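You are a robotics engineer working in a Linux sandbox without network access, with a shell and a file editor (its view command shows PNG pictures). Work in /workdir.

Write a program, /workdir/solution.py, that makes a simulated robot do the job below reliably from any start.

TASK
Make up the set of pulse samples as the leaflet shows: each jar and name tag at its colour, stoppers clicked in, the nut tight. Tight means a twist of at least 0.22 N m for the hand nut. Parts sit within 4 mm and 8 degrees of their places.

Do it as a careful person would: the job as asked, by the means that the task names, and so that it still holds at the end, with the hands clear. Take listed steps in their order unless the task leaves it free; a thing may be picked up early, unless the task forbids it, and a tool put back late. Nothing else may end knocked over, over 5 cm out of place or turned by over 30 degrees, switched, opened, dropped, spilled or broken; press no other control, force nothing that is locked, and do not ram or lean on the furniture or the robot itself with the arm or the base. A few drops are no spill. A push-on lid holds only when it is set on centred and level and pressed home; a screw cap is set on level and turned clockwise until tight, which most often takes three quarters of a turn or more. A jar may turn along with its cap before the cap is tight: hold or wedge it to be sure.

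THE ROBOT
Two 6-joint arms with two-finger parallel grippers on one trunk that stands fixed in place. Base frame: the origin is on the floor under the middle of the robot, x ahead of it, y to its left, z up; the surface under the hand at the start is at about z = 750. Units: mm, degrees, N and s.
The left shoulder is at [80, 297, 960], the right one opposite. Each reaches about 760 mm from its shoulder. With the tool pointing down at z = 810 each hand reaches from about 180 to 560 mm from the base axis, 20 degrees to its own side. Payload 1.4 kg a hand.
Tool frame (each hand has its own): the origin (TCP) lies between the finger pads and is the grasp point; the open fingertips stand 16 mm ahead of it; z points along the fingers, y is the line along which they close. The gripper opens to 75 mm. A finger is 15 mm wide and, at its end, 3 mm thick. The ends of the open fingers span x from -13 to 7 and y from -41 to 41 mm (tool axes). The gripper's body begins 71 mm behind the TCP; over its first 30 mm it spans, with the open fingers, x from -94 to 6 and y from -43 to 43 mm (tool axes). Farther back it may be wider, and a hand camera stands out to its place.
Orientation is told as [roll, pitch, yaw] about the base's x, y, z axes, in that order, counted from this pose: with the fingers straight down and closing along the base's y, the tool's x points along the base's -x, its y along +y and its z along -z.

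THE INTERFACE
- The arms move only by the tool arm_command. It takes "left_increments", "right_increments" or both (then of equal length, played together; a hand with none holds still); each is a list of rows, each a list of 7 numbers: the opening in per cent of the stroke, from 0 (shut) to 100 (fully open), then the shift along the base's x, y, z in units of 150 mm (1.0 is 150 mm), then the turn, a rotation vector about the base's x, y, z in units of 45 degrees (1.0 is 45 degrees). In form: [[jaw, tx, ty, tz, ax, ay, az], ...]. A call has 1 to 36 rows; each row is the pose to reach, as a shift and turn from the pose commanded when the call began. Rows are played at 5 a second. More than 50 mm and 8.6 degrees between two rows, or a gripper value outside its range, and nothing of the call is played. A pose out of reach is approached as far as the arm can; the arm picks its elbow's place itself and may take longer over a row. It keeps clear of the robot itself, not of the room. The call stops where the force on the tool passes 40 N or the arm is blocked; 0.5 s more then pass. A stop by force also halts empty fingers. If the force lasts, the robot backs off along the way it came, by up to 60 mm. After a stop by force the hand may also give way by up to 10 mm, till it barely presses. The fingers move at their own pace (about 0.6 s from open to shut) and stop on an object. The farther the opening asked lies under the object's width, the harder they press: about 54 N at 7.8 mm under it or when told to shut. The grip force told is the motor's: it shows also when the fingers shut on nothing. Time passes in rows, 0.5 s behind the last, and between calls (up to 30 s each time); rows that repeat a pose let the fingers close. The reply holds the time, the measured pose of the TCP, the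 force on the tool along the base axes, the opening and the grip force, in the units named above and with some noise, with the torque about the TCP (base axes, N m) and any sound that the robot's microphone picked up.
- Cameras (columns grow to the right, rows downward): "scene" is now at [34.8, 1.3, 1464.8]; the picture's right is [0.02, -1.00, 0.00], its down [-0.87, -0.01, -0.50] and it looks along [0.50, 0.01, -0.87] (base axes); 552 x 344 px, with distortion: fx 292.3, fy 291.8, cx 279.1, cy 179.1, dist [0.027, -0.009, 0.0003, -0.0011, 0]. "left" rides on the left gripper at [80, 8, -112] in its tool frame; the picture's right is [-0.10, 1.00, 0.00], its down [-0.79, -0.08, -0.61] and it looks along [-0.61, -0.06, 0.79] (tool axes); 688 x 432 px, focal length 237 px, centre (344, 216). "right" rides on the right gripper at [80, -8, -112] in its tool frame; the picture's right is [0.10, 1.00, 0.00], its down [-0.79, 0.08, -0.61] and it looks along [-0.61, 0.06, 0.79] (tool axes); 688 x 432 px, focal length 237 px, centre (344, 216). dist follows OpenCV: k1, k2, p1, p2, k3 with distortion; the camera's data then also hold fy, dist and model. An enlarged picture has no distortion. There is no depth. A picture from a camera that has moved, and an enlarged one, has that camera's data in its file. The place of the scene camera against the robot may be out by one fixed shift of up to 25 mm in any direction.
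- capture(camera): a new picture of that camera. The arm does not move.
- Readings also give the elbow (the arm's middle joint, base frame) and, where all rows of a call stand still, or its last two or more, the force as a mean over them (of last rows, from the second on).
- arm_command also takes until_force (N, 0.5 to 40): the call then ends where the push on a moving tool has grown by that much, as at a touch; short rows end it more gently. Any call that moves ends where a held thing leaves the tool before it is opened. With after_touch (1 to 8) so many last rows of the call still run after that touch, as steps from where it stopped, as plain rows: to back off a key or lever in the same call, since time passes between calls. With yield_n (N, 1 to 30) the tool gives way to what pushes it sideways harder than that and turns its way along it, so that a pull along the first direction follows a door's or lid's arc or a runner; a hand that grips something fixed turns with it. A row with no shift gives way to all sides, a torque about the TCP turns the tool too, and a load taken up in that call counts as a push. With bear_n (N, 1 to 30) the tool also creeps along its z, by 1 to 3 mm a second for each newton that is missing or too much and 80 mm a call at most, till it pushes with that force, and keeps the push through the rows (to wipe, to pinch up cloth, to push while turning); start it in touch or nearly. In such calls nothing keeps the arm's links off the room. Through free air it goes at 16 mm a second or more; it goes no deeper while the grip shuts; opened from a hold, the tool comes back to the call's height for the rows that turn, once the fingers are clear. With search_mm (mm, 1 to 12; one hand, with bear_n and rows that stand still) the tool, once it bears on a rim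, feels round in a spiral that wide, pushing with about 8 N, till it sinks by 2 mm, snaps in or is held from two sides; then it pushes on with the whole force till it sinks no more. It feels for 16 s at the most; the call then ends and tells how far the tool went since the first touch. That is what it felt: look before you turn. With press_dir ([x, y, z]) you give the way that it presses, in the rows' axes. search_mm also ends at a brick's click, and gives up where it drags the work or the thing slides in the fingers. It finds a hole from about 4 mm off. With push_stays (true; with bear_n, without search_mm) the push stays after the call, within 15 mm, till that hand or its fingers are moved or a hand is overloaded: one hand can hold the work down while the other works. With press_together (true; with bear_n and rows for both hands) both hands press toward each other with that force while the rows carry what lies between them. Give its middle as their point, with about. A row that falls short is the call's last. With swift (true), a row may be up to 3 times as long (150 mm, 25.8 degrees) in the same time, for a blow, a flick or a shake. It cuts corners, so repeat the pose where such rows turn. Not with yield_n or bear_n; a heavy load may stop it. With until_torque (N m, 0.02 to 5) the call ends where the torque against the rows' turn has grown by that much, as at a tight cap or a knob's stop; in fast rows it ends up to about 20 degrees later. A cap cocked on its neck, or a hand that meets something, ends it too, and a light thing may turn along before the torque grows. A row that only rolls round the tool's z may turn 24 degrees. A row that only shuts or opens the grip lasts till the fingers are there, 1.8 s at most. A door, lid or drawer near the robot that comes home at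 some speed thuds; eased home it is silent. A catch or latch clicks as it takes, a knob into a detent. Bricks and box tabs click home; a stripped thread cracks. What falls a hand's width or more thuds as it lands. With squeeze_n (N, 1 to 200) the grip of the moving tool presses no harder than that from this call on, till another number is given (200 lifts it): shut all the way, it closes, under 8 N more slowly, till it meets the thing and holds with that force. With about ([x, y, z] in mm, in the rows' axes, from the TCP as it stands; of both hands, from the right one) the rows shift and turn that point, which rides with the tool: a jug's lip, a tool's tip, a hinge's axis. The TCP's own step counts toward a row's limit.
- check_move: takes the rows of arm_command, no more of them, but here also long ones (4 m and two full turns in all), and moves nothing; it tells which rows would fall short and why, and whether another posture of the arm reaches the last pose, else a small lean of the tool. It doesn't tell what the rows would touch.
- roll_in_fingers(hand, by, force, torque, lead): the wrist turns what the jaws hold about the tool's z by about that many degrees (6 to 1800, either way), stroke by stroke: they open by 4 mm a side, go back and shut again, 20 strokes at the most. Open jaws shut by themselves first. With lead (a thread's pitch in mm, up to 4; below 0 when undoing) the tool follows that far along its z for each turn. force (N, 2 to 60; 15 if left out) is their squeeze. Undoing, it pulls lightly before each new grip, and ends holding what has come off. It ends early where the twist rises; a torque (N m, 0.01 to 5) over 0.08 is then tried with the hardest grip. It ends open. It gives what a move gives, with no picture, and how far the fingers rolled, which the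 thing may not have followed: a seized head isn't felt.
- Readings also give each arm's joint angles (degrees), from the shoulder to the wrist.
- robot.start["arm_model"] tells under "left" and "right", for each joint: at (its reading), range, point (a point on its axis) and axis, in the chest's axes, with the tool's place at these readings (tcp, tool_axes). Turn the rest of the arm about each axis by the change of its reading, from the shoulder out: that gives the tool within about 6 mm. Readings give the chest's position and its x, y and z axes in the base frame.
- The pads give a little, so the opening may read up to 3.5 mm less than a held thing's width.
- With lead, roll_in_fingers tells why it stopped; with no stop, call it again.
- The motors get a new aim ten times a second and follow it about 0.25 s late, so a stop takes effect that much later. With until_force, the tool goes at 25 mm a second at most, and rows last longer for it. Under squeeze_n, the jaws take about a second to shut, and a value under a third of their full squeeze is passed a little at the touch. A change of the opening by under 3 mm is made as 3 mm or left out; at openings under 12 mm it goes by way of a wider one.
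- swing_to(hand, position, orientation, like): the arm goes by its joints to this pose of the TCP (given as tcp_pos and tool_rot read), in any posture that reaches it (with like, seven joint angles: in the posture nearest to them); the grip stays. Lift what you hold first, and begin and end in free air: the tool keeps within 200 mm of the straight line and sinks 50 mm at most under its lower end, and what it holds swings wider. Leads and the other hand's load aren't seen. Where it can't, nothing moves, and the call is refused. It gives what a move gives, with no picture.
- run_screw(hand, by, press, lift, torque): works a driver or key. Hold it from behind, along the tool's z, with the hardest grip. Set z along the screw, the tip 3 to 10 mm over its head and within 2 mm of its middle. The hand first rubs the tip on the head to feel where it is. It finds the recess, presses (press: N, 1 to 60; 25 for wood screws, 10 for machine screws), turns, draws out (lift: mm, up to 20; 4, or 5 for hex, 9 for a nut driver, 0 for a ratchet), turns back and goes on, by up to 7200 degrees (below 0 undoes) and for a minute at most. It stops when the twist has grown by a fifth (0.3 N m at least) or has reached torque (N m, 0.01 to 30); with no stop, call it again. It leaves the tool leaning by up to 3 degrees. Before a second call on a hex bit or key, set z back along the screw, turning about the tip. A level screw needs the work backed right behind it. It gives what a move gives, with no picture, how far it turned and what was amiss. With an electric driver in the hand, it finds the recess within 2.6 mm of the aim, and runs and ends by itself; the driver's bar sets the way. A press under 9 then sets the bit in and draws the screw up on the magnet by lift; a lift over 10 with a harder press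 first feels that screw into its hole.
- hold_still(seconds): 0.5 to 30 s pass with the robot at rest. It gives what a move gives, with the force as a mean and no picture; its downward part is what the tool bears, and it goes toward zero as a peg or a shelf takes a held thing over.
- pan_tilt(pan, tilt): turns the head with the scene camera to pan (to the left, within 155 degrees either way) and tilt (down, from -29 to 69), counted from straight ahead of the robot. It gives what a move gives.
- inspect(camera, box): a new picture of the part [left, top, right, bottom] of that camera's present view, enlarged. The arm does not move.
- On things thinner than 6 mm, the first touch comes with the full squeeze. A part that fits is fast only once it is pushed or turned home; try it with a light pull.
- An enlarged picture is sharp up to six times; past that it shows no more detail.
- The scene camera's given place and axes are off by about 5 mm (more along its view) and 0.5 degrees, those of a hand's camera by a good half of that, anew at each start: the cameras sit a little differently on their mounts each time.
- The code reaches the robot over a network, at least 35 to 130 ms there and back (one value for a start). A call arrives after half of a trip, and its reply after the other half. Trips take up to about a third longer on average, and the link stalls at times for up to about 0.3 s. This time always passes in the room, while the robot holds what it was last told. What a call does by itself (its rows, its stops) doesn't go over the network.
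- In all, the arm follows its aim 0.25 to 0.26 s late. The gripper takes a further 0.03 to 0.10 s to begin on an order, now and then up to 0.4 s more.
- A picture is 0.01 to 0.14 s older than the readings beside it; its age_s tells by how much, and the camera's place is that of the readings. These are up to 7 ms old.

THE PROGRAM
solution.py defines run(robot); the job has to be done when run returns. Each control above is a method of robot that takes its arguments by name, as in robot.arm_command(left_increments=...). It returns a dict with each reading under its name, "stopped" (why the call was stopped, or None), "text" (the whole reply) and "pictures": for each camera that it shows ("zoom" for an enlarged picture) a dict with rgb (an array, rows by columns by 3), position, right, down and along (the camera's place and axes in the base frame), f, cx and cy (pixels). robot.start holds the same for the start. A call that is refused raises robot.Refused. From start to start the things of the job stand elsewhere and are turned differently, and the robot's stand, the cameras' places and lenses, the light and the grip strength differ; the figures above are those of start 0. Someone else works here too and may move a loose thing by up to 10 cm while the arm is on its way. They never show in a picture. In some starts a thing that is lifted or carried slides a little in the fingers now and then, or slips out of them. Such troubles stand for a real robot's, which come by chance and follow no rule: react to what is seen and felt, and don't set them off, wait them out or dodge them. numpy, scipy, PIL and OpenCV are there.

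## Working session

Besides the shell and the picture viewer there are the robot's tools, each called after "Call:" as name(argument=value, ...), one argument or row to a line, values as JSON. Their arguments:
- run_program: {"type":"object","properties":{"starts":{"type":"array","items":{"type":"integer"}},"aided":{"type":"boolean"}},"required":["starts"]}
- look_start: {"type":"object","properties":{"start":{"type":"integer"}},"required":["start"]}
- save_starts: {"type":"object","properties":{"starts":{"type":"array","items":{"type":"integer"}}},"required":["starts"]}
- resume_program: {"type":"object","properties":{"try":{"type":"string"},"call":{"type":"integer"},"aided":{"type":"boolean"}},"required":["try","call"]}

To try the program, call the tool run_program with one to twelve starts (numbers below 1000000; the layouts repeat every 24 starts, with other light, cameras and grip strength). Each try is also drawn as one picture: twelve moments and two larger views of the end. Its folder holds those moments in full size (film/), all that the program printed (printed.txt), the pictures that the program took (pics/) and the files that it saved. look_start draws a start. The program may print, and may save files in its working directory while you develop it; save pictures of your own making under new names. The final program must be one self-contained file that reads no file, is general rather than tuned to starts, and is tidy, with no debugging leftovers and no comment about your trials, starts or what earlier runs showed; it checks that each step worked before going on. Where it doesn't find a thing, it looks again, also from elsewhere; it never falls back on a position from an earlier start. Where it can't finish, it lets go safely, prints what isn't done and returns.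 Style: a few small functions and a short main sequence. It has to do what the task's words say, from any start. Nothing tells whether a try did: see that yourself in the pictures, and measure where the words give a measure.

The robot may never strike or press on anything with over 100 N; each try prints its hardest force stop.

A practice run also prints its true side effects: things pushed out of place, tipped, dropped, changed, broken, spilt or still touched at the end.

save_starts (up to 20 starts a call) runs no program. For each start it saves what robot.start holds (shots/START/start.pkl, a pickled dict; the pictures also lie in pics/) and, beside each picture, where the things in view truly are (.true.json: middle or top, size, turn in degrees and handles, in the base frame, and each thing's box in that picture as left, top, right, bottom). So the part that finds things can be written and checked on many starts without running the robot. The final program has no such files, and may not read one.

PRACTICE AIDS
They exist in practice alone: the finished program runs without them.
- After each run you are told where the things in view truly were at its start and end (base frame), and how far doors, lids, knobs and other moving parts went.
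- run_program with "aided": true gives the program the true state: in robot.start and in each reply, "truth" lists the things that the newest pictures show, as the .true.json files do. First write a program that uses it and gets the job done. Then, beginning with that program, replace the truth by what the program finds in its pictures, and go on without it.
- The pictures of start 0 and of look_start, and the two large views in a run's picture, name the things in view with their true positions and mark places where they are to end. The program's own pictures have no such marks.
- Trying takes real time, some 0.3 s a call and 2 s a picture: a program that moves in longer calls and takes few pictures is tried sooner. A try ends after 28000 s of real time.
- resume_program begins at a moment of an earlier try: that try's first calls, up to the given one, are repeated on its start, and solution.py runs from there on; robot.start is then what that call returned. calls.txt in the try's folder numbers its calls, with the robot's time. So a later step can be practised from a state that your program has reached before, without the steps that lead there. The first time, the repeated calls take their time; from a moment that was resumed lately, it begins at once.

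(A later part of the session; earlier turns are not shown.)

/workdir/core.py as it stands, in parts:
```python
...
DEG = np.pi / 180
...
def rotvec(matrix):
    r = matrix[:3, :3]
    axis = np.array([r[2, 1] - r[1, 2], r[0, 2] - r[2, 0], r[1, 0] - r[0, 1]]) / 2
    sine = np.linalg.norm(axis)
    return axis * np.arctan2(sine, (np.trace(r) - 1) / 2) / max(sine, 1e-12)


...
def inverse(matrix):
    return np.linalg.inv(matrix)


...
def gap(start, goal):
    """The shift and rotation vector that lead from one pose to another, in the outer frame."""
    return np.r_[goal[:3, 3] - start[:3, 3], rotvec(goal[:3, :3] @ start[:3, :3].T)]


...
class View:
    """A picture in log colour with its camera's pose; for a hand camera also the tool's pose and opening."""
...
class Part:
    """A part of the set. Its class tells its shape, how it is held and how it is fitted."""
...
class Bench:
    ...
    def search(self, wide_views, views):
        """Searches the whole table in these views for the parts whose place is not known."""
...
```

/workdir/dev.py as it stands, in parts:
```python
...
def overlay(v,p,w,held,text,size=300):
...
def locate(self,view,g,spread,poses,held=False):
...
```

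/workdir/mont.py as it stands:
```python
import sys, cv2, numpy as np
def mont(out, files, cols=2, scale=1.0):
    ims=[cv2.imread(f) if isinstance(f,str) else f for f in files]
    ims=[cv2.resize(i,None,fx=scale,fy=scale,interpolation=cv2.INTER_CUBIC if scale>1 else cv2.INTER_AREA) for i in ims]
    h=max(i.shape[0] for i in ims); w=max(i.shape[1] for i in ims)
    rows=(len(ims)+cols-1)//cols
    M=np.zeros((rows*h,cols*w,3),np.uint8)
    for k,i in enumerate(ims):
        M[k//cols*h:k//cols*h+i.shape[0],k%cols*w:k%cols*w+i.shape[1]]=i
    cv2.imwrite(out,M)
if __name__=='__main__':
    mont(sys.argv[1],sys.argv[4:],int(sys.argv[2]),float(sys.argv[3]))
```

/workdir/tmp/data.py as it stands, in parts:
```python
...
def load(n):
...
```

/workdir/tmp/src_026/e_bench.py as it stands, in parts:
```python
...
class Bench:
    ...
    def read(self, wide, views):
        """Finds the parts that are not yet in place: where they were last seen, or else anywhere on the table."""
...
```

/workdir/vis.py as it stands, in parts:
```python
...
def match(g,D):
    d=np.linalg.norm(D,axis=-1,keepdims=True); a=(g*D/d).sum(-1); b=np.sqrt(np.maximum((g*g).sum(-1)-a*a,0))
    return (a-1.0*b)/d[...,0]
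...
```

View /workdir/runs/027_start96/film.png

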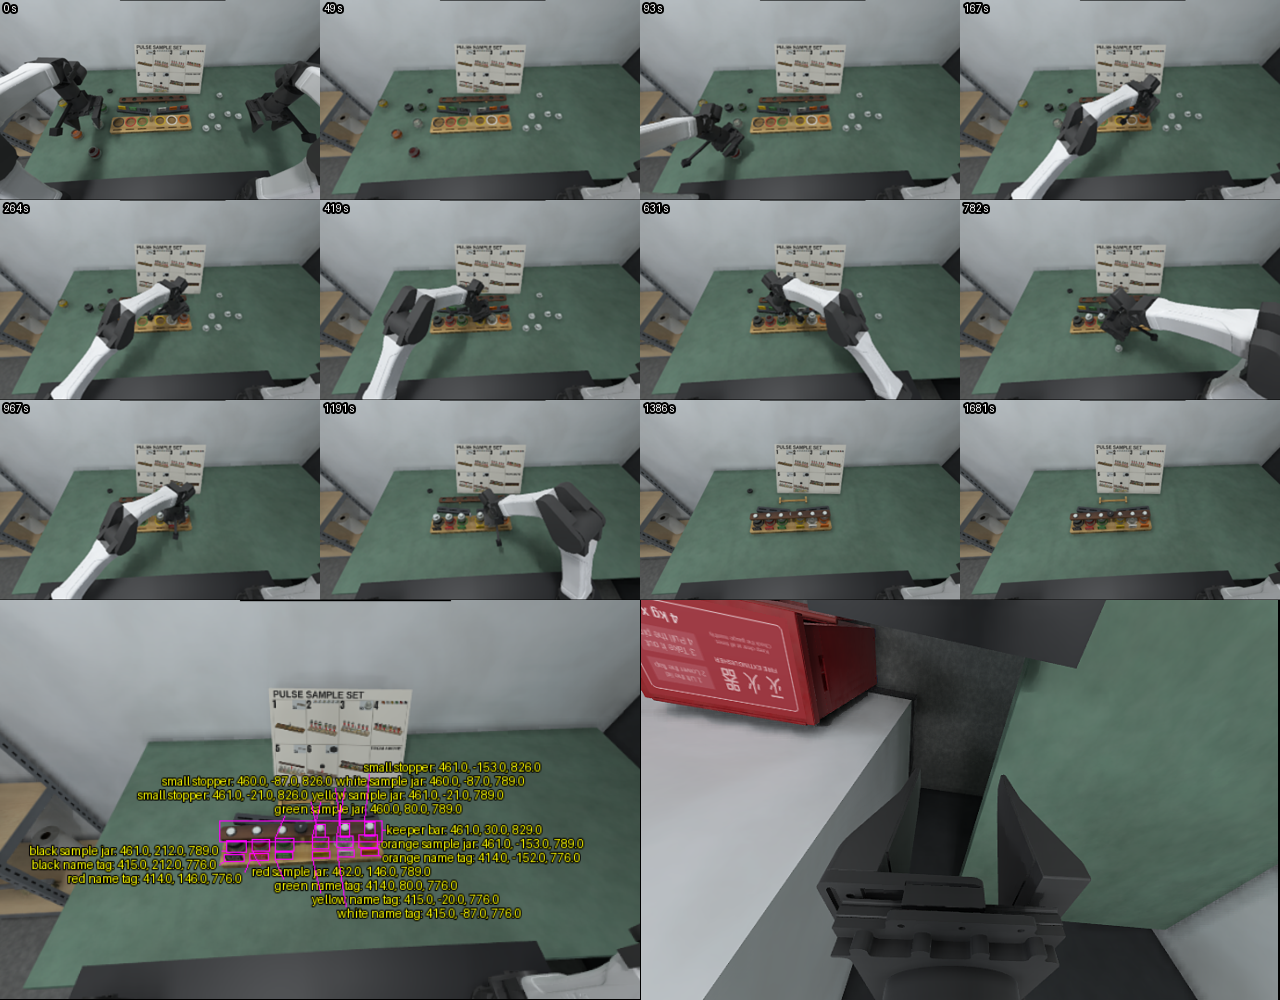

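```bash
cd /workdir; cat runs/027_start97/log.txt | grep -v search | cut -c1-250 | head -30; python - <<'EOF'
import pickle
L,F=pickle.load(open('runs/027_start97/log.pkl','rb'))
for n,name,k,r in L[28:53]:
    print(n,name,{a:(len(b) if isinstance(b,list) else b) for a,b in k.items()},r.get('time'),r.get('right_joint angles'),r.get('right_tcp_pos'),[l for l in r['text'].splitlines() if 'reach' in l])
EOF
```

```text
SETBACK a move of the right arm fell short: out of reach
SETBACK a move of the right arm fell short: out of reach
SETBACK a move of the right arm fell short: out of reach
SETBACK a move of the right arm fell short: out of reach
SETBACK a move of the right arm fell short: out of reach
SETBACK a move of the right arm fell short: out of reach
29 arm_command {'left_increments': 11} 46.5 [-89.0, -6.2, 0.0, 108.2, 77.4, 90.8, -4.7] [57.6, -502.7, 989.7] []
30 capture {'camera': 'left'} None None None []
31 arm_command {'left_increments': 2} 48.0 [-89.0, -6.2, 0.0, 108.2, 77.4, 90.8, -4.7] [57.6, -502.7, 989.7] []
32 swing_to {'hand': 'left', 'position': 3, 'orientation': 3, 'like': 7} 49.9 [-89.0, -6.2, 0.0, 108.2, 77.4, 90.8, -4.7] [57.7, -502.6, 989.7] []
33 swing_to {'hand': 'right', 'position': 3, 'orientation': 3, 'like': 7} 52.1 [36.9, 33.7, 0.0, 69.1, 76.5, 89.1, 35.6] [351.5, -45.3, 943.2] []
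34 arm_command {'right_increments': 4} 53.5 [37.0, 33.6, 0.0, 69.4, 76.3, 89.0, 36.4] [350.4, -44.4, 943.1] []
35 inspect {'camera': 'right', 'box': 4} None None None []
36 arm_command {'right_increments': 6} 55.4 [37.3, 34.6, 0.0, 68.4, 76.8, 89.8, 37.2] [352.3, -43.6, 941.0] []
37 capture {'camera': 'right'} None None None []
38 arm_command {'right_increments': 15} 59.5 [22.8, 38.3, 0.0, 70.1, 74.1, 78.4, -12.4] [402.7, -129.6, 909.9] []
39 capture {'camera': 'right'} None None None []
40 arm_command {'right_increments': 19} 63.1 [52.1, 54.5, 0.0, 42.1, 86.9, 113.9, 52.9] [360.7, 28.6, 906.2] ['right hand out of reach, approached as far as the arm can: row 14 (row 14: joint 4 at its end (1 is at the shoulder); short by 6.0 mm and 2.0 degrees)']
41 swing_to {'hand': 'right', 'position': 3, 'orientation': 3, 'like': 7} 63.9 [52.0, 54.4, 0.0, 42.3, 86.8, 114.0, 53.2] [361.1, 28.1, 906.2] []
42 arm_command {'right_increments': 2} 64.9 [51.9, 54.3, 0.0, 42.6, 86.6, 114.0, 53.1] [361.4, 27.5, 906.2] ['right hand out of reach, approached as far as the arm can: row 2 (row 2: joint 4 at its end (1 is at the shoulder); short by 11.0 mm and 0.0 degrees)']
43 swing_to {'hand': 'right', 'position': 3, 'orientation': 3, 'like': 7} 65.7 [52.0, 54.3, 0.0, 42.5, 86.6, 114.0, 53.1] [361.4, 27.8, 906.1] []
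44 arm_command {'right_increments': 2} 66.7 [52.0, 54.4, 0.0, 42.4, 86.8, 114.0, 53.1] [361.3, 27.7, 906.3] ['right hand out of reach, approached as far as the arm can: row 2 (row 2: joint 4 at its end (1 is at the shoulder); short by 11.0 mm and 0.0 degrees)']
45 swing_to {'hand': 'right', 'position': 3, 'orientation': 3, 'like': 7} 67.5 [52.0, 54.3, 0.0, 42.5, 86.7, 114.0, 53.1] [361.4, 27.9, 906.2] []
46 arm_command {'right_increments': 2} 68.4 [51.9, 54.3, 0.0, 42.6, 86.6, 114.0, 53.1] [361.5, 27.4, 906.3] ['right hand out of reach, approached as far as the arm can: row 2 (row 2: joint 4 at its end (1 is at the shoulder); short by 11.0 mm and 0.0 degrees)']
47 swing_to {'hand': 'right', 'position': 3, 'orientation': 3, 'like': 7} 69.2 [51.9, 54.3, 0.0, 42.5, 86.6, 114.0, 53.1] [361.5, 27.8, 906.2] []
48 arm_command {'right_increments': 2} 70.2 [52.0, 54.3, 0.0, 42.4, 86.7, 114.0, 53.1] [361.3, 27.6, 906.4] ['right hand out of reach, approached as far as the arm can: row 2 (row 2: joint 4 at its end (1 is at the shoulder); short by 11.0 mm and 0.0 degrees)']
49 swing_to {'hand': 'right', 'position': 3, 'orientation': 3, 'like': 7} 71.0 [52.0, 54.3, 0.0, 42.5, 86.7, 114.0, 53.1] [361.4, 27.9, 906.2] []
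50 arm_command {'right_increments': 2} 72.0 [52.0, 54.4, 0.0, 42.3, 86.9, 114.0, 53.1] [361.3, 27.5, 906.5] ['right hand out of reach, approached as far as the arm can: row 2 (row 2: joint 4 at its end (1 is at the shoulder); short by 10.0 mm and 1.0 degrees)']
51 swing_to {'hand': 'right', 'position': 3, 'orientation': 3, 'like': 7} 72.8 [52.0, 54.3, 0.0, 42.5, 86.7, 114.0, 53.1] [361.2, 27.6, 906.3] []
52 arm_command {'right_increments': 2} 73.8 [52.0, 54.3, 0.0, 42.6, 86.7, 114.0, 53.1] [361.1, 27.5, 906.4] ['right hand out of reach, approached as far as the arm can: row 2 (row 2: joint 4 at its end (1 is at the shoulder); short by 11.0 mm and 0.0 degrees)']
53 swing_to {'hand': 'right', 'position': 3, 'orientation': 3, 'like': 7} 74.6 [52.0, 54.3, 0.0, 42.5, 86.7, 114.0, 53.1] [361.2, 27.7, 906.3] []
```

```bash
cd /workdir && python - <<'EOF'
import pickle,numpy as np
s=pickle.load(open('shots/1/start.pkl','rb'))
print(s['arm_model']['right']['range'])
import sys; sys.path.insert(0,'.')
import glob
for n in (96,98,99):
    L,F=pickle.load(open(f'runs/027_start{n}/log.pkl','rb'))
    for side in ('left','right'):
        J=np.array([r[side+'_joint angles'] for _,_,_,r in L if side+'_joint angles' in r])
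        print(n,side,J.min(0),J.max(0))
EOF
for n in 96 98 99; do echo == $n; grep -n "SETBACK\|FAILED\|stopped" runs/027_start$n/log.txt | cut -c1-200; done
```

```text
[[-148.0, 173.0], [-88.0, 118.0], [0.0, 0.0], [2.0, 175.0], [-88.0, 88.0], [2.0, 178.0], [-118.0, 118.0]]
96 left [-89.3 -13.1   0.   29.5 -25.9  71.3 -88.7] [ 54.5  71.3   0.  147.4  82.9 117.7  91.7]
96 right [-89.1  -5.3   0.   25.3   2.9  76.8 -22.1] [ 49.4  68.1   0.  125.9  84.8 113.5  64.2]
98 left [-89.1  -5.8   0.   33.3  17.6  72.2 -93.9] [ 49.   68.8   0.  141.   86.1 112.7  87. ]
98 right [-89.1  -6.3   0.   25.1  19.7  76.1 -19.2] [ 48.8  65.4   0.  129.4  84.5 113.1  65.4]
99 left [-93.5 -12.3   0.   24.9  -1.4  73.1 -90. ] [ 54.2  66.    0.  152.6  83.8 114.3  90.7]
99 right [-92.4  -5.8   0.   30.7 -13.2  64.3 -71.9] [ 51.   69.3   0.  135.2  77.6 113.1  64.4]
== 96
135:SETBACK the yellow jar is not where it was
170:   [230] arm_command stopped=None ['heard: snap']
189:   [248] arm_command stopped=None ['heard: snap']
208:   [265] arm_command stopped=None ['heard: snap']
227:   [282] arm_command stopped=None ['heard: snap']
258:   [318] arm_command stopped=None ['heard: snap']
288:   [356] arm_command stopped=None ['heard: snap']
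490:FAILED the fingers do not get down round the hand nut
491:SETBACK the fingers do not get down round the hand nut
561:   [670] arm_command stopped=stopped in row 6 (left hand): the torque grew by the amount asked; the commanded pose is now the measured one []
== 98
111:FAILED the orange jar is not where it was
112:SETBACK the orange jar is not where it was
155:   [208] arm_command stopped=None ['heard: snap']
174:   [225] arm_command stopped=None ['heard: snap']
194:   [244] arm_command stopped=None ['heard: snap']
215:   [267] arm_command stopped=None ['heard: snap']
244:   [302] arm_command stopped=None ['heard: snap']
274:   [338] arm_command stopped=None ['heard: snap']
432:FAILED the green name tag does not go in
435:SETBACK the tray is not where it was
621:   [714] arm_command stopped=stopped in row 6 (left hand): the torque grew by the amount asked; the commanded pose is now the measured one []
628:   [725] arm_command stopped=stopped in row 3 (left hand): the torque grew by the amount asked; the commanded pose is now the measured one []
635:   [736] arm_command stopped=stopped in row 3 (left hand): the torque grew by the amount asked; the commanded pose is now the measured one []
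== 99
147:   [193] arm_command stopped=None ['heard: snap']
165:   [209] arm_command stopped=None ['heard: snap']
184:   [226] arm_command stopped=None ['heard: snap']
202:   [243] arm_command stopped=None ['heard: snap']
222:   [263] arm_command stopped=None ['heard: snap']
251:   [297] arm_command stopped=None ['heard: snap']
524:   [595] arm_command stopped=stopped in row 7 (left hand): the torque grew by the amount asked; the commanded pose is now the measured one []
```

```bash
cd /workdir && cat > summ.py <<'EOF'
"""One line per carry from a run's log."""
import sys,re
for d in sys.argv[1:]:
    print('==',d); cur=None; out=[]
    for l in open(d+'/log.txt'):
        l=l.rstrip()
        m=re.match(r'(\S.*) (left|right) tilt (\d+) \[(.*)\] -> \[(.*)\]',l)
        if m:
            g=m[5].split(); s=m[4].split()
            cur=[f"{m[1].replace('stopper of the','stop').replace(' name','')[:16]:16s} {m[2][0].upper()}{m[3]:2s} {float(s[0]):4.0f},{float(s[1]):4.0f}"+('>rest' if float(g[2])<751 else '     ')]; out.append(cur); continue
        if cur is None: continue
        m=re.search(r'(see|held) (.*): ([\d.]+) d\[(.*?)\] r\[(.*?)\]',l)
        if m:
            dd=[float(x) for x in m[4].split()]; n=sum(x*x for x in dd)**.5; r=max(abs(float(x)) for x in m[5].split())
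            cur.append(f"{m[1][0]}{m[3][1:] if m[3][0]=='0' else '1.0'}"+(f'({n:.0f})' if n>3 else '')+(f'<{r:.0f}>' if r>2.5 else ''))
        elif 'at grip' in l: cur.append('G%.1f'%float(l.split('[')[1].strip(']').split()[2]))
        elif '   tray' in l: cur.append('T'+l.split()[-1])
        elif 'sunk' in l: cur.append('S')
        elif 'rocked' in l: cur.append('r')
        elif 'lowered' in l: cur.append('L%.0f'%float(l.split('[')[1].strip(']').split()[2]))
        elif 'pressed' in l: cur.append('P'+l.split()[1])
        elif 'rests' in l: cur.append('=%s'%','.join('%.0f'%float(x) for x in l.split('[')[1].strip(']').split()))
        elif 'stroke' in l: cur.append('|%s:%s'%(l.split()[1],l.split(']')[0].split()[-1]))
        elif 'height' in l: cur.append('z%.1f'%float(l.split()[1]))
        elif 'SETBACK' in l or 'FAILED' in l: cur.append('!!'+l[:70])
        elif 'stopped=' in l and 'None' not in l: cur.append('!STOP'+l.split('hand):')[-1][:25])
        elif 'search' in l: cur.append('?'+l.strip()[7:])
        elif 'CHECKPOINT' in l: cur.append('#'+l.split()[1])
    for c in out: print(' '.join(c))
EOF
python summ.py runs/027_start96 runs/027_start98 runs/027_start99
```

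```text
== runs/027_start96
red jar          L15  290, 305      s.96 s.93 G0.7 h.88 T324 S r r L-1 s.89 =1,2,2 #84
orange jar       L30  389, 418      s.94 s.99 G1.6 h.30 h.94 T135 S r r r L1 s.89(4) =2,2,3 #105
white jar        L20  448, 325      s.91 s.94 G3.1 h.82 T179 S r r L2 s.89(4) =-0,3,3 #124
green jar        L15  555, 322      s.93 s.94 G5.0 h.86 T154 S r L0 s.91(3) =-0,3,2 #142
black jar        L15  555, 401      s.96 s.93 G4.6 h.89 T203 S r L-1 s.93(4) =1,4,2 #160
yellow jar       L30  597, 563      s.93(3) s.90 G-3.9 h.77 T125 S r L0 s.38(4) !!SETBACK the yellow jar is not where it was
yellow jar       L15  456, -15      s.81 s.66 G1.8 h.72 T108 S L1 s.78(4) =3,2,2 #211
stop orange jar  R15  401,-264      s.86 s.85 G0.8 h.75 T209 s.66 S r L2 P14 P20 #232
stop white jar   R15  405,-333      s.84 s.87 G0.8 h.74 T207 s.69 S L2 P14 P20 #250
stop yellow jar  R15  477,-317      s.88 s.88 G-0.4 h.74 T255 s.66 S L2 P14 P20 #267
stop green jar   R25  486,-414      s.91 s.81 G1.7 h.79 T205 s.82 S r L2 P14 P20 #284
stop red jar     R15  469,-471>rest s.85 s.87 G-1.2 h.81 L0 s.79(3) =3,0,1
stop red jar     L15  301,   0      s.88 s.90 G2.0 h.67 h.66 T233 s.70 S L1 P14 P20 #320
stop black jar   R30  633,-410>rest s.87 s.77 G-1.5 h.80 L-0 s.82 =3,-1,0
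stop black jar   L15  301,  -1      s.86 s.92 G-0.3 h.71 T210 s.75 S L1 P14 P20 P26 #358
black tag        L15  530,  79      s.96 s.85 G-1.6 h1.0 T160 S r r r h.96 T155 S r r r h.99 T158 S L1 s.98 =-1,1,2 #390
red tag          R15  538,-162      s1.0 s1.0 G2.3 h.97 T201 S L1 s.99 =-0,-1,1
red tag          L15  410, -81      s1.0 s1.0 G2.3 h.98 T187 S r L1 s.96(3) =-2,-0,2 #431
green tag        L20  540, 144      s1.0 s.77 G-0.8 h.92 T218 S L1 s1.0(4) =-0,3,2 #448
yellow tag       L20  551, 209      s1.0 s1.0 G0.1 h.99 T198 S r L1 s.91(3) =0,2,2 #465
white tag        R20  528, -30      s.85(6) s.74(8) G-0.2 h.51 h.84(5)<7> T182 S r r r h.71 T193 S r r r h.72 T196 S r r L-0 s.88 =-2,-0,2 #504
orange tag       R15  533, -96      s1.0 s1.0 G-1.1 h.97 T100 S r r r h.97 T109 S L1 s.98 =-0,-1,1 #526
keeper bar       L17  617,  25      s.97 s.97 G-0.1 h.87 T172 S L-2 s.77 =1,-0,-1 #549
hand nut         L40  707, 312>rest s.81(3) s.83 G7.7 !!FAILED the fingers do not get down round the hand nut !!SETBACK the fingers do not get down round the hand nut
hand nut         L40  706, 312>rest s.85(4) s.80 G-1.7 h.69 h.61(10)<13> L0 s.85(5) =4,-3,1
hand nut         L15  302,  -3      s.70 s.71 G1.1 h.74 T153 S L1 s.71 =-0,0,2 #603 s.79 s.68 G-2.2 |-123:0.06 s.74 z7.5 |-123:0.17 s.73 z7.0 |-123:0.08 s.74 z5.7 |-123:0.1 s.70 z5.8 |-123:0.11 s.68 z5.4 |-123:0.09 s.69 z4.7 |-123:0.1 s.78 z3.8 |-123:0.12 s.72 z3.1 |-123:0.16 s.70 z2.7 |-123:0.12 s.73 z2.2 |-123:0.1 s.71 z1.7 |-123:0.13 s.79 z0.9 !STOP the torque grew by the a |27:-0.38 s.75 z0.4 |51:0.51 s.79 z1.1 #681
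== runs/027_start98
white jar        L20  297, 381      s.82 s.82 G0.9 h.87 T217 S r L2 r L1 s.88(3) =1,3,1 #83
red jar          L15  331, 152      s.95 s.94 G1.9 h.94 T323 S L0 s.91 =0,1,1 #99
green jar        L15  393, 311      s.94 s.96 G2.5 h.83 T140 S r L0 s.93 =2,1,1 #115
yellow jar       L15  401, 387      s.96 s.96 G4.0 h.80 T144 S r L1 s.75 =1,2,2 #132
black jar        L15  471, 381      s.96 s.95 G3.9 h.86 T199 S r L0 s.91 =1,1,1 #148
orange jar       L15  499, 450>rest s.10(13) !!FAILED the orange jar is not where it was !!SETBACK the orange jar is not where it was ?orange jar 0.71 [456.85 484.35 750.03]
orange jar       L15  457, 484>rest s.97 s.96 G3.5 h.87 L1 s.94 =1,0,1
orange jar       R15  299,   0      s.90 s.90 G0.7 h.94 T166 S L0 s.86 =-2,0,1 #194
stop orange jar  R15  303,-455      s.88 s.89 G-0.6 h.75 T205 s.70 S L2 P14 P20 #210
stop white jar   R15  349,-332      s.88 s.86 G1.1 h.75 T197 s.77 S L3 P14 P20 #227
stop yellow jar  R15  374,-254      s.87 s.87 G0.2 h.73 T231 s.83 S r L2 P14 P20 #246
stop green jar   R25  491,-503      s.91 s.84 G1.4 h.74 T188 s.88 S r L2 P14 P20 #269
stop red jar     R15  555,-387>rest s.88(3) s.88 G0.2 h.78 L1 s.78(3) =0,3,1
stop red jar     L15  298,   3      s.88 s.89 G1.1 h.73 T213 s.72 S L2 P14 P20 P26 #304
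stop black jar   R20  572,-298>rest s.86 s.86 G-0.5 h.82 L0 s.82 =2,-0,1
stop black jar   L15  300,  -0      s.89 s.92 G1.9 h.71 T195 s.71 S L2 P14 P20 #340
black tag        L15  531,  81      s.83(7) s.94(8) G-7.9 h.94 T146 S r r r h.97 T141 S L1 s.90 =-1,-0,1 #367
red tag          R15  546,-171      s1.0 s1.0 G1.5 h.95 T202 S L1 s.87 =-1,-0,2
red tag          L15  401, -92      s1.0 s1.0 G-1.9 h.99 T166 S r r r h.95 T180 S r r r h.93 T185 S r L1 s.98 =-2,-1,2 #424
green tag        L20  531, 147      s1.0 s.56 G1.1 h.92 T209 S r r r h.91 T205 S r r r h.90 T210 S r r r h.91 T209 S r r r h.89 T205 S r r r h.90 T212 S r r r !!FAILED the green name tag does not go in h.91 T17 !!SETBACK the tray is not where it was
green tag        L20  532, 145      s.83(11) s.99(7) G-2.2 h.53<6> h.92 T204 S r L1 s.98 =-1,2,2 #520
yellow tag       L20  530, 213      s1.0 s.56 G0.1 h.91 T193 S r r r h.93 T183 S r r r h.88 T171 S r L1 s.98 =-1,0,1 #553
white tag        R25  532, -40      s1.0 s.76(5) G-4.8 h.62 h.79(7) T174 S r L0 s.96 =-2,0,2 #573
orange tag       R20  538,-106      s1.0 s1.0 G1.2 h.97 T101 S r r r h.91 T105 S r r r h.94 T103 S L1 s.98 =-2,-0,2 #608
keeper bar       L24  616,  15      s.97 s.90 G-1.7 h.93 T127 S L1 s.77 =1,-1,-1 #629
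hand nut         L15  572, 284      s.75 s.74 G-0.1 h.81 T144 S L1 s.74 =0,2,1 #648 s.75(3) s.69 G1.4 |-125:0.12 s.69 z7.9 |-125:0.07 s.67 z7.3 |-125:0.13 s.71 z6.9 |-125:0.06 s.66 z6.0 |-125:0.09 s.72 z5.3 |-125:0.13 s.69 z4.8 |-125:0.11 s.77 z4.5 |-125:0.12 s.70 z3.6 |-125:0.08 s.70 z3.1 |-125:0.1 s.65 z2.2 |-125:0.09 s.70 z1.9 |-125:0.12 s.72 z0.9 !STOP the torque grew by the a |23:-0.29 s.80 z0.7 |49:0.41 s.76 z0.5 !STOP the torque grew by the a |46:-0.4 s.67 z-0.2 |49:0.35 s.66 z-0.1 !STOP the torque grew by the a |53:-0.2 s.76 z0.7 |50:0.62 s.74 z1.0 #747
== runs/027_start99
red jar          L15  307, 252      s.96 s.94 G0.3 h.89 T302 S L0 s.89(3) =1,2,2 #78
orange jar       L30  312, 420      s.79 s.91 G0.4 h.89 T130 S r L1 s.88(4) =1,3,2 #97
white jar        L20  401, 411      s.95 s.94 G0.9 h.78 T175 S r r L0 s.86(4) =1,4,2 #118
green jar        L15  490, 340      s.94 s.94 G2.5 h.87 T134 S r L0 s.89(4) =2,2,2 #136
black jar        L15  513, 414      s.96 s.92 G4.8 h.87 T195 S r L-0 s.95(3) =0,3,2 #154
yellow jar       L25  623, 440      s.97 s.99 G1.5 h.71 T154 S r L0 s.76(3) =2,2,2 #175
stop orange jar  R15  410,-241      s.85 s.85 G1.0 h.76 T194 s.71 S L2 P14 P20 P26 #195
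stop white jar   R15  413,-424      s.86 s.88 G0.7 h.71 T207 s.65 S r L2 P14 P20 #211
stop yellow jar  R15  494,-332      s.87 s.87 G-1.0 h.75 T235 s.75 S L2 P14 P20 #228
stop green jar   R20  538,-464      s.89 s.90 G0.8 h.77 T210 s.77 S L2 P14 P20 #245
stop red jar     R30  649,-452      s.86 s.88 G0.3 h.79 T136 s.81 S L2 P14 P20 #265
stop black jar   R35  689,-321>rest s.83 s.74 G-2.7 h.78 L-1 s.83 =-1,1,1
stop black jar   L15  297,   1      s.91 s.87 G1.5 h.71 T195 s.70 S L2 P14 P20 #299
black tag        L20  564,  67      s.96 s.99 G3.5 h.69 h.94 T151 S L1 s1.0 =-1,-0,2 #313
red tag          R15  551,-187      s1.0 s1.0 G-2.6 h1.0 T196 S r L0 s.99 =-1,-1,2
red tag          L15  423, -89      s1.0 s1.0 G-3.0 h1.0 T173 S r r r h.98 T173 S r L1 s.99 =-1,-0,2 #361
green tag        L20  558, 133      s.99 s.89 G1.3 h.91 T195 S r L1 s.99(3) =-1,2,2 #378
yellow tag       L20  552, 198      s1.0 s.70 G-0.8 h.91 T186 S r L2 s.93 =1,2,2 #397
white tag        R20  553, -55      s.99 s.73 G1.8 h.65 h.82 T164 S r r r h.79 T184 S r r r h.82 T177 S r L0 s1.0 =-2,0,2 #435
orange tag       R15  552,-121      s1.0 s1.0 G-0.6 h.94 T100 S r r r h.97 T101 S r r r h.97 T105 S r L0 s.99 =-1,-0,1 #471
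keeper bar       R34  662,  22      s.95 s.91 G-2.4 h.90 T83 S r L25 r L26 r L27 r h.81 T72 S L-0 s.82 =1,1,-0 #505
hand nut         L15  588, 276      s.76 s.75 G-0.8 h.88 T152 S r L1 s.73 =1,2,1 #526 s.75 s.72 G0.6 |-123:0.05 s.67 z6.7 |-123:0.08 s.66 z6.6 |-123:0.1 s.65 z5.9 |-123:0.07 s.63 z4.6 |-123:0.09 s.66 z4.6 |-123:0.1 s.70 z4.3 |-123:0.06 s.57 z3.1 |-123:0.11 s.43<3> z3.1 |-123:0.1 s.42<3> z3.1 |-123:0.04 s.53 z0.6 |-123:0.07 s.46 z0.6 |-123:0.09 s.46 z0.6 !STOP the torque grew by the a |23:-0.34 s.49 z0.6 |52:0.53 s.30(4) z0.6 #606
```

```bash
cd /workdir && grep -n -A95 "^green name tag" runs/027_start98/log.txt | sed -n 1,100p | cut -c1-150 | grep -v "trim [0-2]"; cat > tiles.py <<'EOF'
"""tiles.py run out.png filter-expression [size]: overlays of logged fits."""
import sys,pickle,cv2,numpy as np
sys.path.insert(0,'/workdir')
import dev,core
from core import *
from mont import mont
def view(e): return View(dict(e['lens'],rgb=cv2.imdecode(e['png'],1)),e['camera'],e['balance'],e['tool'],e['opening'])
def part(e): return getattr(core,e['cls'])('x',e['colour'],None)
def fits(run): return pickle.load(open(f'/workdir/runs/{run}/log.pkl','rb'))[1]
if __name__=='__main__':
    size=int(sys.argv[4]) if len(sys.argv)>4 else 300
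    T=[dev.overlay(view(e),part(e),e['where'],e['held'],f"{r[-3:]} {e['n']} {e['score']:.2f} {(inverse(e['guess'])@e['where'])[:3,3].round(1)}",size) for r in sys.argv[1].split(',') for e in fits(r) if eval(sys.argv[3],dict(e))]
    print(len(T)); mont(sys.argv[2],T[:24],1800//size,1)
EOF
python tiles.py 027_start98 tmp/t.png "cls=='Tag' and (n<445 and colour in('green','black') or n>490 and n<575)" 300
```

```text
360:green name tag left tilt 20 [530.78 147.24 754.05] -> [400.78  74.95 757.49]
361-   [426] see green name tag: 1.00 d[-0.3   0.32  1.05] r[ 0.01  0.   -0.07]
365-      trim 3 [ 0.91 -1.22] -3.5 -0.24
366-   [432] see green name tag: 0.56 d[-1.65 -1.91  0.77] r[-0.   -0.02 -0.4 ]
367-   at grip [1.33 0.77 1.15]
368-   [436] held green name tag: 0.92 d[ 2.18  0.08 -0.75] r[ 0.22 -0.11  0.52]
369-   tray [ 0.58 -0.16 -0.32  0.08 -0.06 -0.08] 209
370-   hover error [-0.6  -0.22 -0.3 ] [-0.06 -0.26 -0.78]
374-      trim 3 [ 0.37 -0.03] 8.9 0.03
375-   sunk [ 0.84 -0.39  2.69] [ 0.24 -0.3 ]
376-   rocked [ 1.75 -0.32  2.6 ] [-0.72 -0.34]
377-   rocked [ 1.85 -0.7   2.59] [-0.82  0.03]
378-   rocked [ 2.17 -0.69  2.5 ] [-1.17  0.05]
379-   [445] held green name tag: 0.91 d[ 1.39 -0.   -1.29] r[ 0.17 -0.13  0.08]
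380-   tray [ 0.66 -0.17  0.12 -0.   -0.1  -0.09] 205
381-   hover error [-0.03  0.54  2.  ] [-0.51 -0.15  0.03]
385-      trim 3 [-0.43  0.38] 5.4 0.01
386-   sunk [ 1.25 -0.45  1.58] [-0.62  0.05]
387-   rocked [ 1.9  -0.02  1.39] [-1.34 -0.34]
388-   rocked [ 2.31 -0.53  1.49] [-1.71  0.15]
389-   rocked [ 2.19 -0.92  1.49] [-1.6   0.53]
390-   [454] held green name tag: 0.90 d[ 1.29 -0.08 -1.23] r[ 0.1  -0.11  0.06]
391-   tray [ 0.98 -0.33  0.12 -0.02 -0.07 -0.  ] 210
392-   hover error [ 0.97  1.87 -0.74] [-0.19  0.12  0.28]
396-   sunk [ 0.61 -0.64  1.69] [0.07 0.2 ]
397-   rocked [ 2.26 -0.67  1.42] [-1.69  0.3 ]
398-   rocked [ 2.75 -0.8   1.31] [-2.22  0.46]
399-   rocked [ 1.29 -1.34  1.48] [-0.69  0.95]
400-   [462] held green name tag: 0.91 d[ 1.28 -0.09 -1.18] r[-0.01 -0.11 -0.1 ]
401-   tray [ 1.31 -0.43  0.36 -0.06 -0.09 -0.03] 209
402-   hover error [1.48 3.08 1.23] [0.01 0.16 0.08]
406-      trim 3 [ 0.67 -0.77] 6.9 -0.23
407-   sunk [ 1.74 -1.2   1.57] [-1.11  0.8 ]
408-   rocked [ 3.94 -1.73  1.71] [-3.26  1.3 ]
409-   rocked [ 3.32 -1.65  1.68] [-2.65  1.22]
410-   rocked [ 0.72 -1.43  1.6 ] [-0.08  1.02]
411-   [472] held green name tag: 0.89 d[ 1.25 -0.09 -1.17] r[ 0.04 -0.1   0.17]
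412-   tray [ 1.17 -0.28  0.09 -0.   -0.08 -0.03] 205
413-   hover error [-0.51 -0.58  0.86] [-0.05 -0.04 -0.07]
417-      trim 3 [-0.5  -0.05] 7.3 -0.12
418-   sunk [ 1.38 -0.46  1.85] [-0.63 -0.01]
419-   rocked [ 2.52 -0.23  1.78] [-1.81 -0.22]
420-   rocked [ 2.12 -0.47  1.76] [-1.42  0.02]
421-   rocked [ 2.3  -0.15  1.66] [-1.64 -0.27]
422-   [481] held green name tag: 0.90 d[ 1.13 -0.07 -1.1 ] r[ 0.08 -0.06  0.11]
423-   tray [ 1.1  -0.15  0.29 -0.03 -0.05 -0.02] 212
424-   hover error [ 2.16  0.28 -1.04] [ 0.   -0.02 -0.16]
428-   sunk [ 0.73 -0.41  1.48] [-0.14  0.04]
429-   rocked [ 2.05 -0.19  1.61] [-1.41 -0.21]
430-   rocked [ 2.12 -0.54  1.52] [-1.51  0.16]
431-   rocked [ 2.26 -0.21  1.51] [-1.66 -0.17]
432-FAILED the green name tag does not go in
433-   [490] held green name tag: 0.91 d[ 1.13 -0.07 -1.11] r[-0.03 -0.06  0.28]
434-   tray [ 0.65  0.39 -0.46 -0.01  0.01 -0.09] 17
435-SETBACK the tray is not where it was
436:green name tag left tilt 20 [531.6  144.59 755.12] -> [401.22  74.98 757.47]
437-   [506] see green name tag: 0.83 d[9.79 1.35 5.1 ] r[ 0.01 -0.04 -0.46]
439-   [509] see green name tag: 0.99 d[-5.93  0.95  4.1 ] r[-0.02 -0.04  0.09]
440-   at grip [ 4.36 -1.31 -2.23]
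441-   [513] held green name tag: 0.53 d[ 0.98  0.39 -0.3 ] r[ 0.41  0.03 -6.14]
442-   [513] held green name tag: 0.92 d[0.97 0.21 0.91] r[ 0.4  -0.77  0.56]
443-   tray [ 0.19 -0.29 -0.16  0.05 -0.05 -0.09] 204
444-   hover error [-0.53 -0.8  -1.45] [-0.34  0.37 -0.83]
447-   sunk [0.57 0.78 0.33] [-0.43 -0.87]
448-   rocked [-0.76  1.34 -6.03] [-1.79  0.27]
449-   lowered [-1.36  1.36  0.91]
450-   [520] see green name tag: 0.98 d[-0.67  1.75  2.16] r[ 0.    0.01 -0.11]
451-   rests [-0.67  1.75  2.16]
452-CHECKPOINT 520 t=None
453-yellow name tag left tilt 20 [529.94 213.13 753.87] -> [401.46 -25.02 757.47]
454-   [522] see yellow name tag: 1.00 d[-1.14  0.57  1.06] r[0.02 0.01 0.69]
457-   [526] see yellow name tag: 0.56 d[-0.73 -1.26  0.31] r[ 0.   -0.01 -0.51]
458-   at grip [0.27 0.14 0.08]
459-   [530] held yellow name tag: 0.91 d[ 2.27  0.18 -0.55] r[ 0.06 -0.02  0.33]
24
```

View /workdir/tmp/t.png

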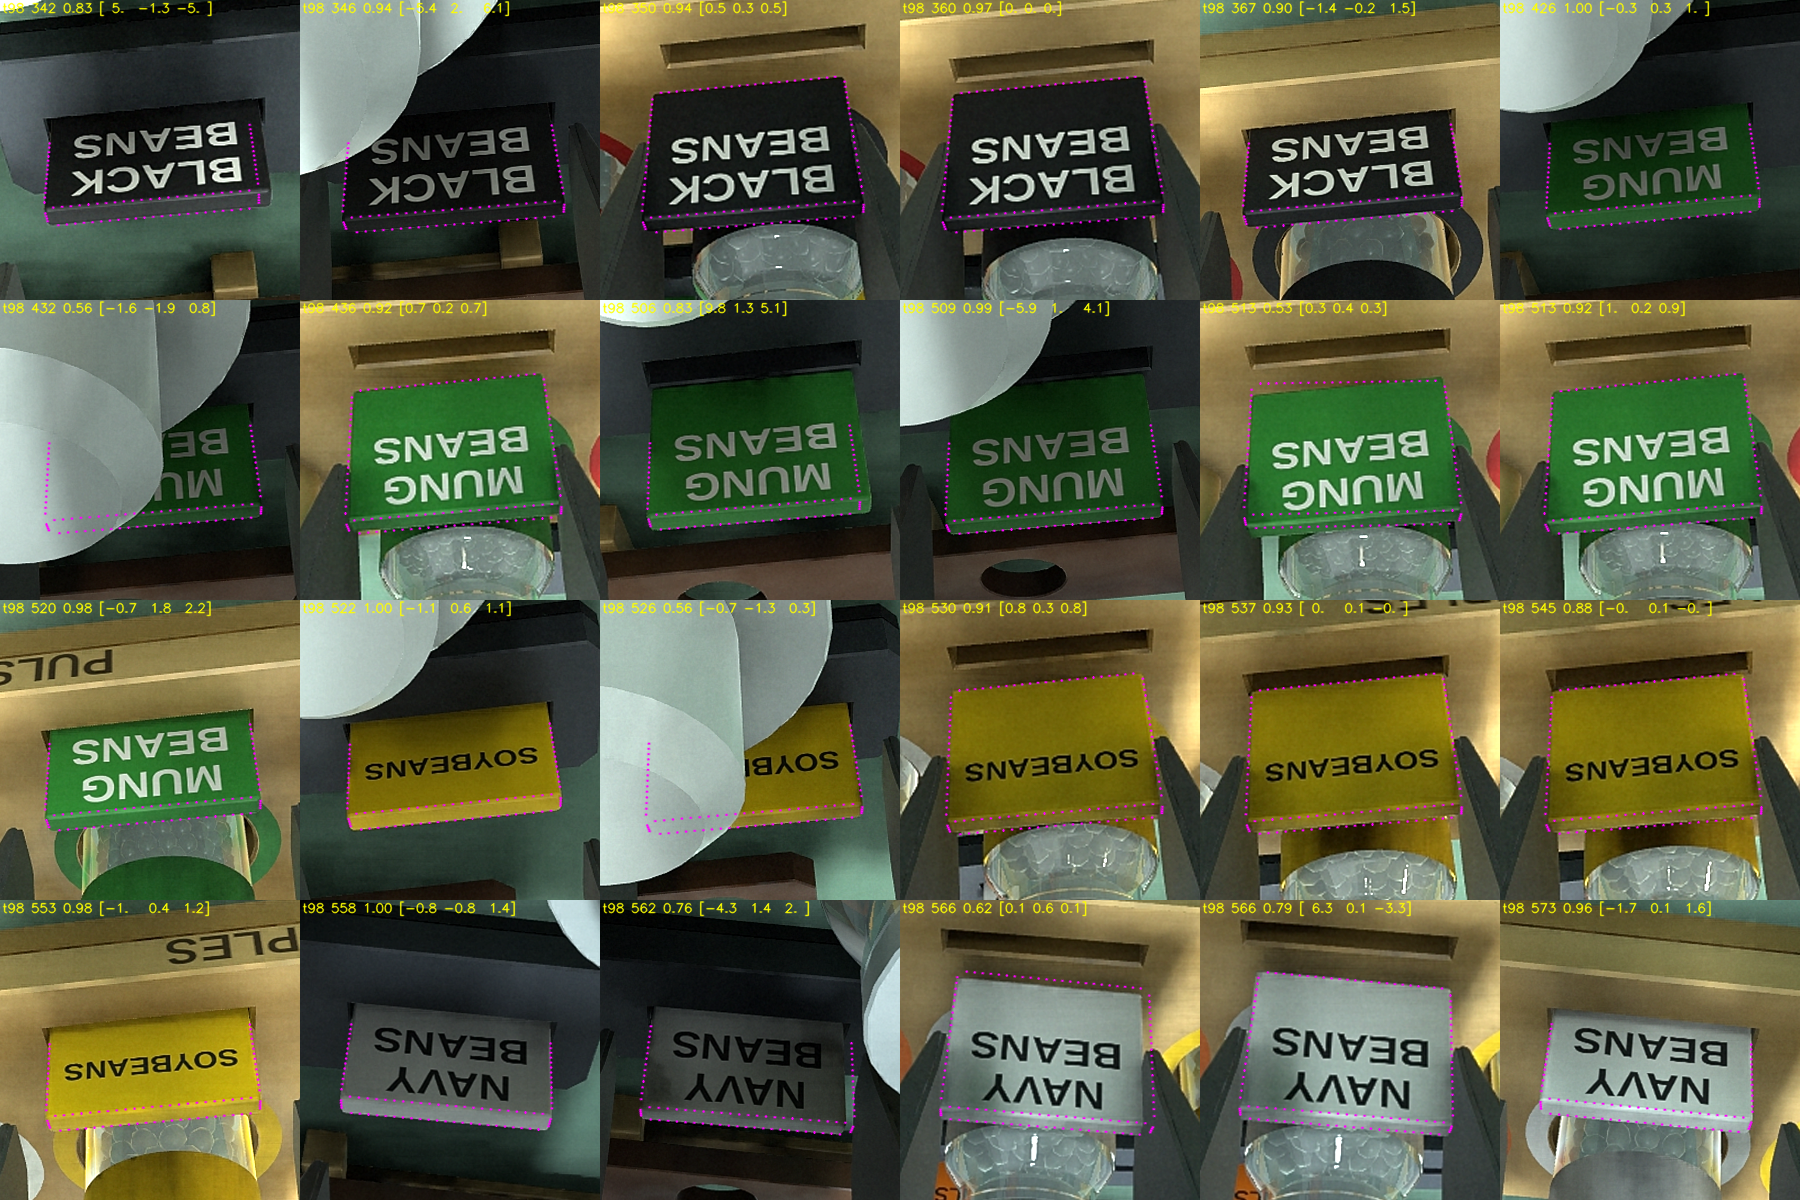

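```bash
cd /workdir && cat > tmp/depth.py <<'EOF'
import sys,re; sys.path.insert(0,'/workdir')
from tiles import *
import dev; Part.locate=dev._locate
cls=sys.argv[2]
for run in sys.argv[1].split(','):
    log=open(f'/workdir/runs/{run}/log.txt').read().splitlines()
    F=fits(run)
    for i,e in enumerate(F):
        if e['cls']!=cls or not e['held'] or (i+1<len(F) and F[i+1]['n']==e['n'] and F[i+1]['held']): continue
        v=view(e); p=part(e); g=e['guess']
        ray=(g[:3,3]-v.eye)/np.linalg.norm(g[:3,3]-v.eye)
        w,s=p.locate(v,e['where'],(5,5,5,0.4,0.1,0.01 if p.round else 3),e['where'][None],True)
        w2,s2=p.locate(v,e['where'],(5,5,5,0.4,5,0.01 if p.round else 3),e['where'][None],True)
        k=[j for j,l in enumerate(log) if l.startswith(f"   [{e['n']}] held")][-1]
        seq=[]
        for l in log[k+1:]:
            if 'held' in l or 'rests' in l or 'FAILED' in l: break
            m=re.match(r'\s+(sunk|rocked|lowered) \[(.*?)\]',l)
            if m: x=[float(t) for t in m[2].split()]; seq.append(f'{m[1][0]}({x[0]:.1f},{x[2]:.1f})')
        prev=F[i-1]
        print(run[-3:],e['n'],e['colour'][:3],'pick %.2f'%prev['score'] if not prev['held'] else '         ','s %.2f'%s,'ray fit %.1f free %.1f free+pitch %.1f (%.1f deg)'%(ray@gap(g,e['where'])[:3],ray@gap(g,w)[:3],ray@gap(g,w2)[:3],rotvec(inverse(g)@w2)[1]/DEG),'rz %.2f'%ray[2],' '.join(seq))
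EOF
python tmp/depth.py 027_start96,027_start98,027_start99 Tag
```

```text
t96 367 bla pick 0.85 s 1.00 ray fit -0.0 free 1.4 free+pitch 1.4 (-0.0 deg) rz -0.73 s(0.3,1.4) r(0.6,1.4) r(0.6,1.0) r(0.8,0.9)
t96 376 bla           s 0.97 ray fit -0.0 free 0.9 free+pitch 1.1 (1.1 deg) rz -0.73 s(-0.5,-0.1) r(0.3,-0.1) r(0.5,-0.1) r(1.1,-0.1)
t96 384 bla           s 0.99 ray fit -0.0 free 1.3 free+pitch 1.3 (-0.1 deg) rz -0.73 s(-0.6,-4.6) l(-1.9,0.5)
t96 402 red pick 1.00 s 0.97 ray fit -0.0 free 0.5 free+pitch -0.0 (-0.4 deg) rz -0.75 s(-0.3,-6.4) l(-0.7,0.5)
t96 421 red pick 1.00 s 0.98 ray fit 0.0 free 0.8 free+pitch 0.6 (-0.4 deg) rz -0.73 s(0.2,1.1) r(-1.3,-4.3) l(-2.3,1.2)
t96 440 gre pick 0.77 s 0.92 ray fit -0.0 free 0.9 free+pitch 0.6 (-0.2 deg) rz -0.68 s(-0.2,-3.2) l(-1.2,0.6)
t96 457 yel pick 1.00 s 0.98 ray fit 0.0 free 1.4 free+pitch 1.4 (-0.1 deg) rz -0.68 s(-0.2,-2.0) r(-0.9,-5.2) l(-1.7,0.9)
t96 478 whi           s 0.83 ray fit 5.1 free 5.1 free+pitch 5.1 (6.6 deg) rz -0.71 s(0.7,-0.3) r(1.1,-0.4) r(0.9,-0.5) r(1.3,-0.5)
t96 486 whi           s 0.72 ray fit 0.0 free -0.4 free+pitch -0.4 (0.0 deg) rz -0.63 s(0.6,-0.5) r(0.7,-0.4) r(1.1,-0.5) r(1.0,-0.7)
t96 495 whi           s 0.69 ray fit -0.0 free 1.1 free+pitch 1.1 (0.3 deg) rz -0.63 s(0.1,-0.6) r(0.1,-0.6) r(-1.5,-7.0) l(-3.1,-0.3)
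t96 513 ora pick 1.00 s 0.97 ray fit 0.0 free 1.0 free+pitch 0.1 (-0.8 deg) rz -0.74 s(1.2,1.1) r(2.0,1.0) r(2.3,0.8) r(2.6,0.8)
t96 520 ora           s 0.98 ray fit -0.0 free 0.8 free+pitch 0.3 (-0.5 deg) rz -0.74 s(-0.9,-6.4) l(-0.7,0.8)
t98 350 bla pick 0.94 s 0.94 ray fit 0.0 free 0.7 free+pitch 0.5 (-0.2 deg) rz -0.72 s(1.7,1.6) r(2.0,1.6) r(1.7,1.6) r(1.7,1.2)
t98 360 bla           s 0.97 ray fit 0.0 free 0.5 free+pitch 0.4 (-0.3 deg) rz -0.71 s(-1.6,-5.9) l(-1.8,1.0)
t98 380 red pick 1.00 s 0.95 ray fit -0.0 free 0.9 free+pitch 0.3 (-0.5 deg) rz -0.75 s(-0.8,-7.1) l(-0.9,1.2)
t98 399 red pick 1.00 s 0.99 ray fit -0.0 free 1.3 free+pitch 1.1 (-0.3 deg) rz -0.72 s(1.1,1.6) r(1.2,1.6) r(1.9,1.7) r(2.2,1.7)
t98 408 red           s 0.97 ray fit 0.0 free 0.8 free+pitch 0.9 (-0.0 deg) rz -0.71 s(0.5,0.2) r(0.7,0.2) r(0.9,0.5) r(1.1,0.5)
t98 416 red           s 0.97 ray fit -0.0 free 0.8 free+pitch 1.1 (0.2 deg) rz -0.71 s(-0.3,0.1) r(0.1,-6.6) l(-1.6,1.3)
t98 436 gre pick 0.56 s 0.94 ray fit -0.0 free 3.2 free+pitch 2.6 (-0.6 deg) rz -0.68 s(0.8,2.7) r(1.8,2.6) r(1.9,2.6) r(2.2,2.5)
t98 445 gre           s 0.92 ray fit -0.0 free 2.3 free+pitch 1.6 (-1.0 deg) rz -0.67 s(1.2,1.6) r(1.9,1.4) r(2.3,1.5) r(2.2,1.5)
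t98 454 gre           s 0.91 ray fit 0.0 free 2.1 free+pitch 1.7 (-0.6 deg) rz -0.67 s(0.6,1.7) r(2.3,1.4) r(2.8,1.3) r(1.3,1.5)
t98 462 gre           s 0.91 ray fit 0.0 free 2.1 free+pitch 1.7 (-0.6 deg) rz -0.67 s(1.7,1.6) r(3.9,1.7) r(3.3,1.7) r(0.7,1.6)
t98 472 gre           s 0.91 ray fit -0.0 free 2.0 free+pitch 1.8 (-0.3 deg) rz -0.68 s(1.4,1.9) r(2.5,1.8) r(2.1,1.8) r(2.3,1.7)
t98 481 gre           s 0.90 ray fit 0.0 free 1.9 free+pitch 2.0 (-0.0 deg) rz -0.68 s(0.7,1.5) r(2.0,1.6) r(2.1,1.5) r(2.3,1.5)
t98 490 gre           s 0.94 ray fit 0.0 free 2.1 free+pitch 2.4 (0.2 deg) rz -0.67 
t98 513 gre           s 0.93 ray fit 0.1 free 0.0 free+pitch -0.1 (-0.9 deg) rz -0.68 s(0.6,0.3) r(-0.8,-6.0) l(-1.4,0.9)
t98 530 yel pick 0.56 s 0.93 ray fit 0.0 free 2.4 free+pitch 2.4 (-0.2 deg) rz -0.67 s(1.6,1.9) r(2.2,1.8) r(2.5,1.8) r(1.3,1.9)
t98 537 yel           s 0.94 ray fit 0.0 free 2.0 free+pitch 1.8 (-0.5 deg) rz -0.67 s(1.0,0.8) r(3.0,1.0) r(2.3,0.7) r(0.9,0.5)
t98 545 yel           s 0.94 ray fit 0.0 free 1.9 free+pitch 1.7 (-0.5 deg) rz -0.67 s(0.5,0.1) r(-0.3,-5.0) l(-1.6,1.4)
t98 566 whi           s 0.79 ray fit 6.9 free 7.0 free+pitch 6.9 (-0.5 deg) rz -0.64 s(0.1,-1.0) r(0.0,-5.7) l(-1.0,0.5)
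t98 584 ora pick 1.00 s 0.96 ray fit 0.0 free 0.9 free+pitch -0.1 (-1.2 deg) rz -0.71 s(0.8,1.3) r(3.5,1.4) r(4.0,1.3) r(3.6,1.3)
t98 592 ora           s 0.91 ray fit 0.0 free 1.0 free+pitch 0.1 (-0.9 deg) rz -0.70 s(0.6,1.2) r(1.9,1.1) r(3.9,0.9) r(3.8,0.8)
t98 600 ora           s 0.94 ray fit -0.0 free 0.9 free+pitch 0.2 (-0.7 deg) rz -0.70 s(0.5,-4.9) l(-2.1,1.4)
t99 307 bla           s 0.93 ray fit 0.1 free 0.1 free+pitch 0.1 (-0.5 deg) rz -0.71 s(-0.9,-4.8) l(-1.5,0.8)
t99 326 red pick 1.00 s 1.00 ray fit 0.0 free 0.4 free+pitch 0.2 (-0.3 deg) rz -0.74 s(-0.0,0.1) r(-1.3,-6.2) l(-1.4,0.5)
t99 348 red pick 1.00 s 1.00 ray fit -0.0 free 0.9 free+pitch 0.6 (-0.4 deg) rz -0.74 s(1.1,1.7) r(1.8,1.6) r(1.9,1.6) r(2.0,1.3)
t99 354 red           s 0.99 ray fit -0.0 free 0.8 free+pitch 0.6 (-0.3 deg) rz -0.74 s(-0.8,-0.5) r(-2.3,-4.9) l(-1.6,0.8)
t99 370 gre pick 0.89 s 0.91 ray fit 0.0 free 0.8 free+pitch 0.1 (-1.0 deg) rz -0.70 s(0.8,1.5) r(-0.9,-4.4) l(-1.8,1.3)
t99 387 yel pick 0.70 s 0.94 ray fit -0.0 free 2.1 free+pitch 2.0 (0.3 deg) rz -0.69 s(0.2,1.1) r(-1.2,-3.8) l(-2.1,2.0)
t99 410 whi           s 0.85 ray fit -0.9 free -0.9 free+pitch -0.9 (-1.3 deg) rz -0.70 s(0.7,1.4) r(1.5,1.2) r(1.7,1.0) r(1.8,0.9)
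t99 418 whi           s 0.79 ray fit -0.0 free 0.0 free+pitch 0.8 (1.1 deg) rz -0.71 s(-0.4,-0.3) r(-0.1,-0.3) r(0.0,-0.3) r(-0.1,-0.3)
t99 426 whi           s 0.79 ray fit -0.0 free -0.3 free+pitch 0.1 (0.6 deg) rz -0.71 s(0.0,-1.0) r(-0.9,-5.9) l(-2.6,0.5)
t99 446 ora pick 1.00 s 0.92 ray fit 0.0 free 0.2 free+pitch -0.4 (-0.9 deg) rz -0.74 s(1.1,0.8) r(2.3,0.7) r(2.2,0.6) r(2.0,0.3)
t99 456 ora           s 0.97 ray fit 0.0 free 0.3 free+pitch -0.3 (-0.6 deg) rz -0.74 s(0.5,-0.6) r(0.8,-0.6) r(1.4,-0.4) r(1.1,-0.7)
t99 464 ora           s 0.97 ray fit -0.0 free 0.3 free+pitch 0.1 (-0.3 deg) rz -0.74 s(-0.0,-1.5) r(-0.1,-6.5) l(-1.0,0.2)
```

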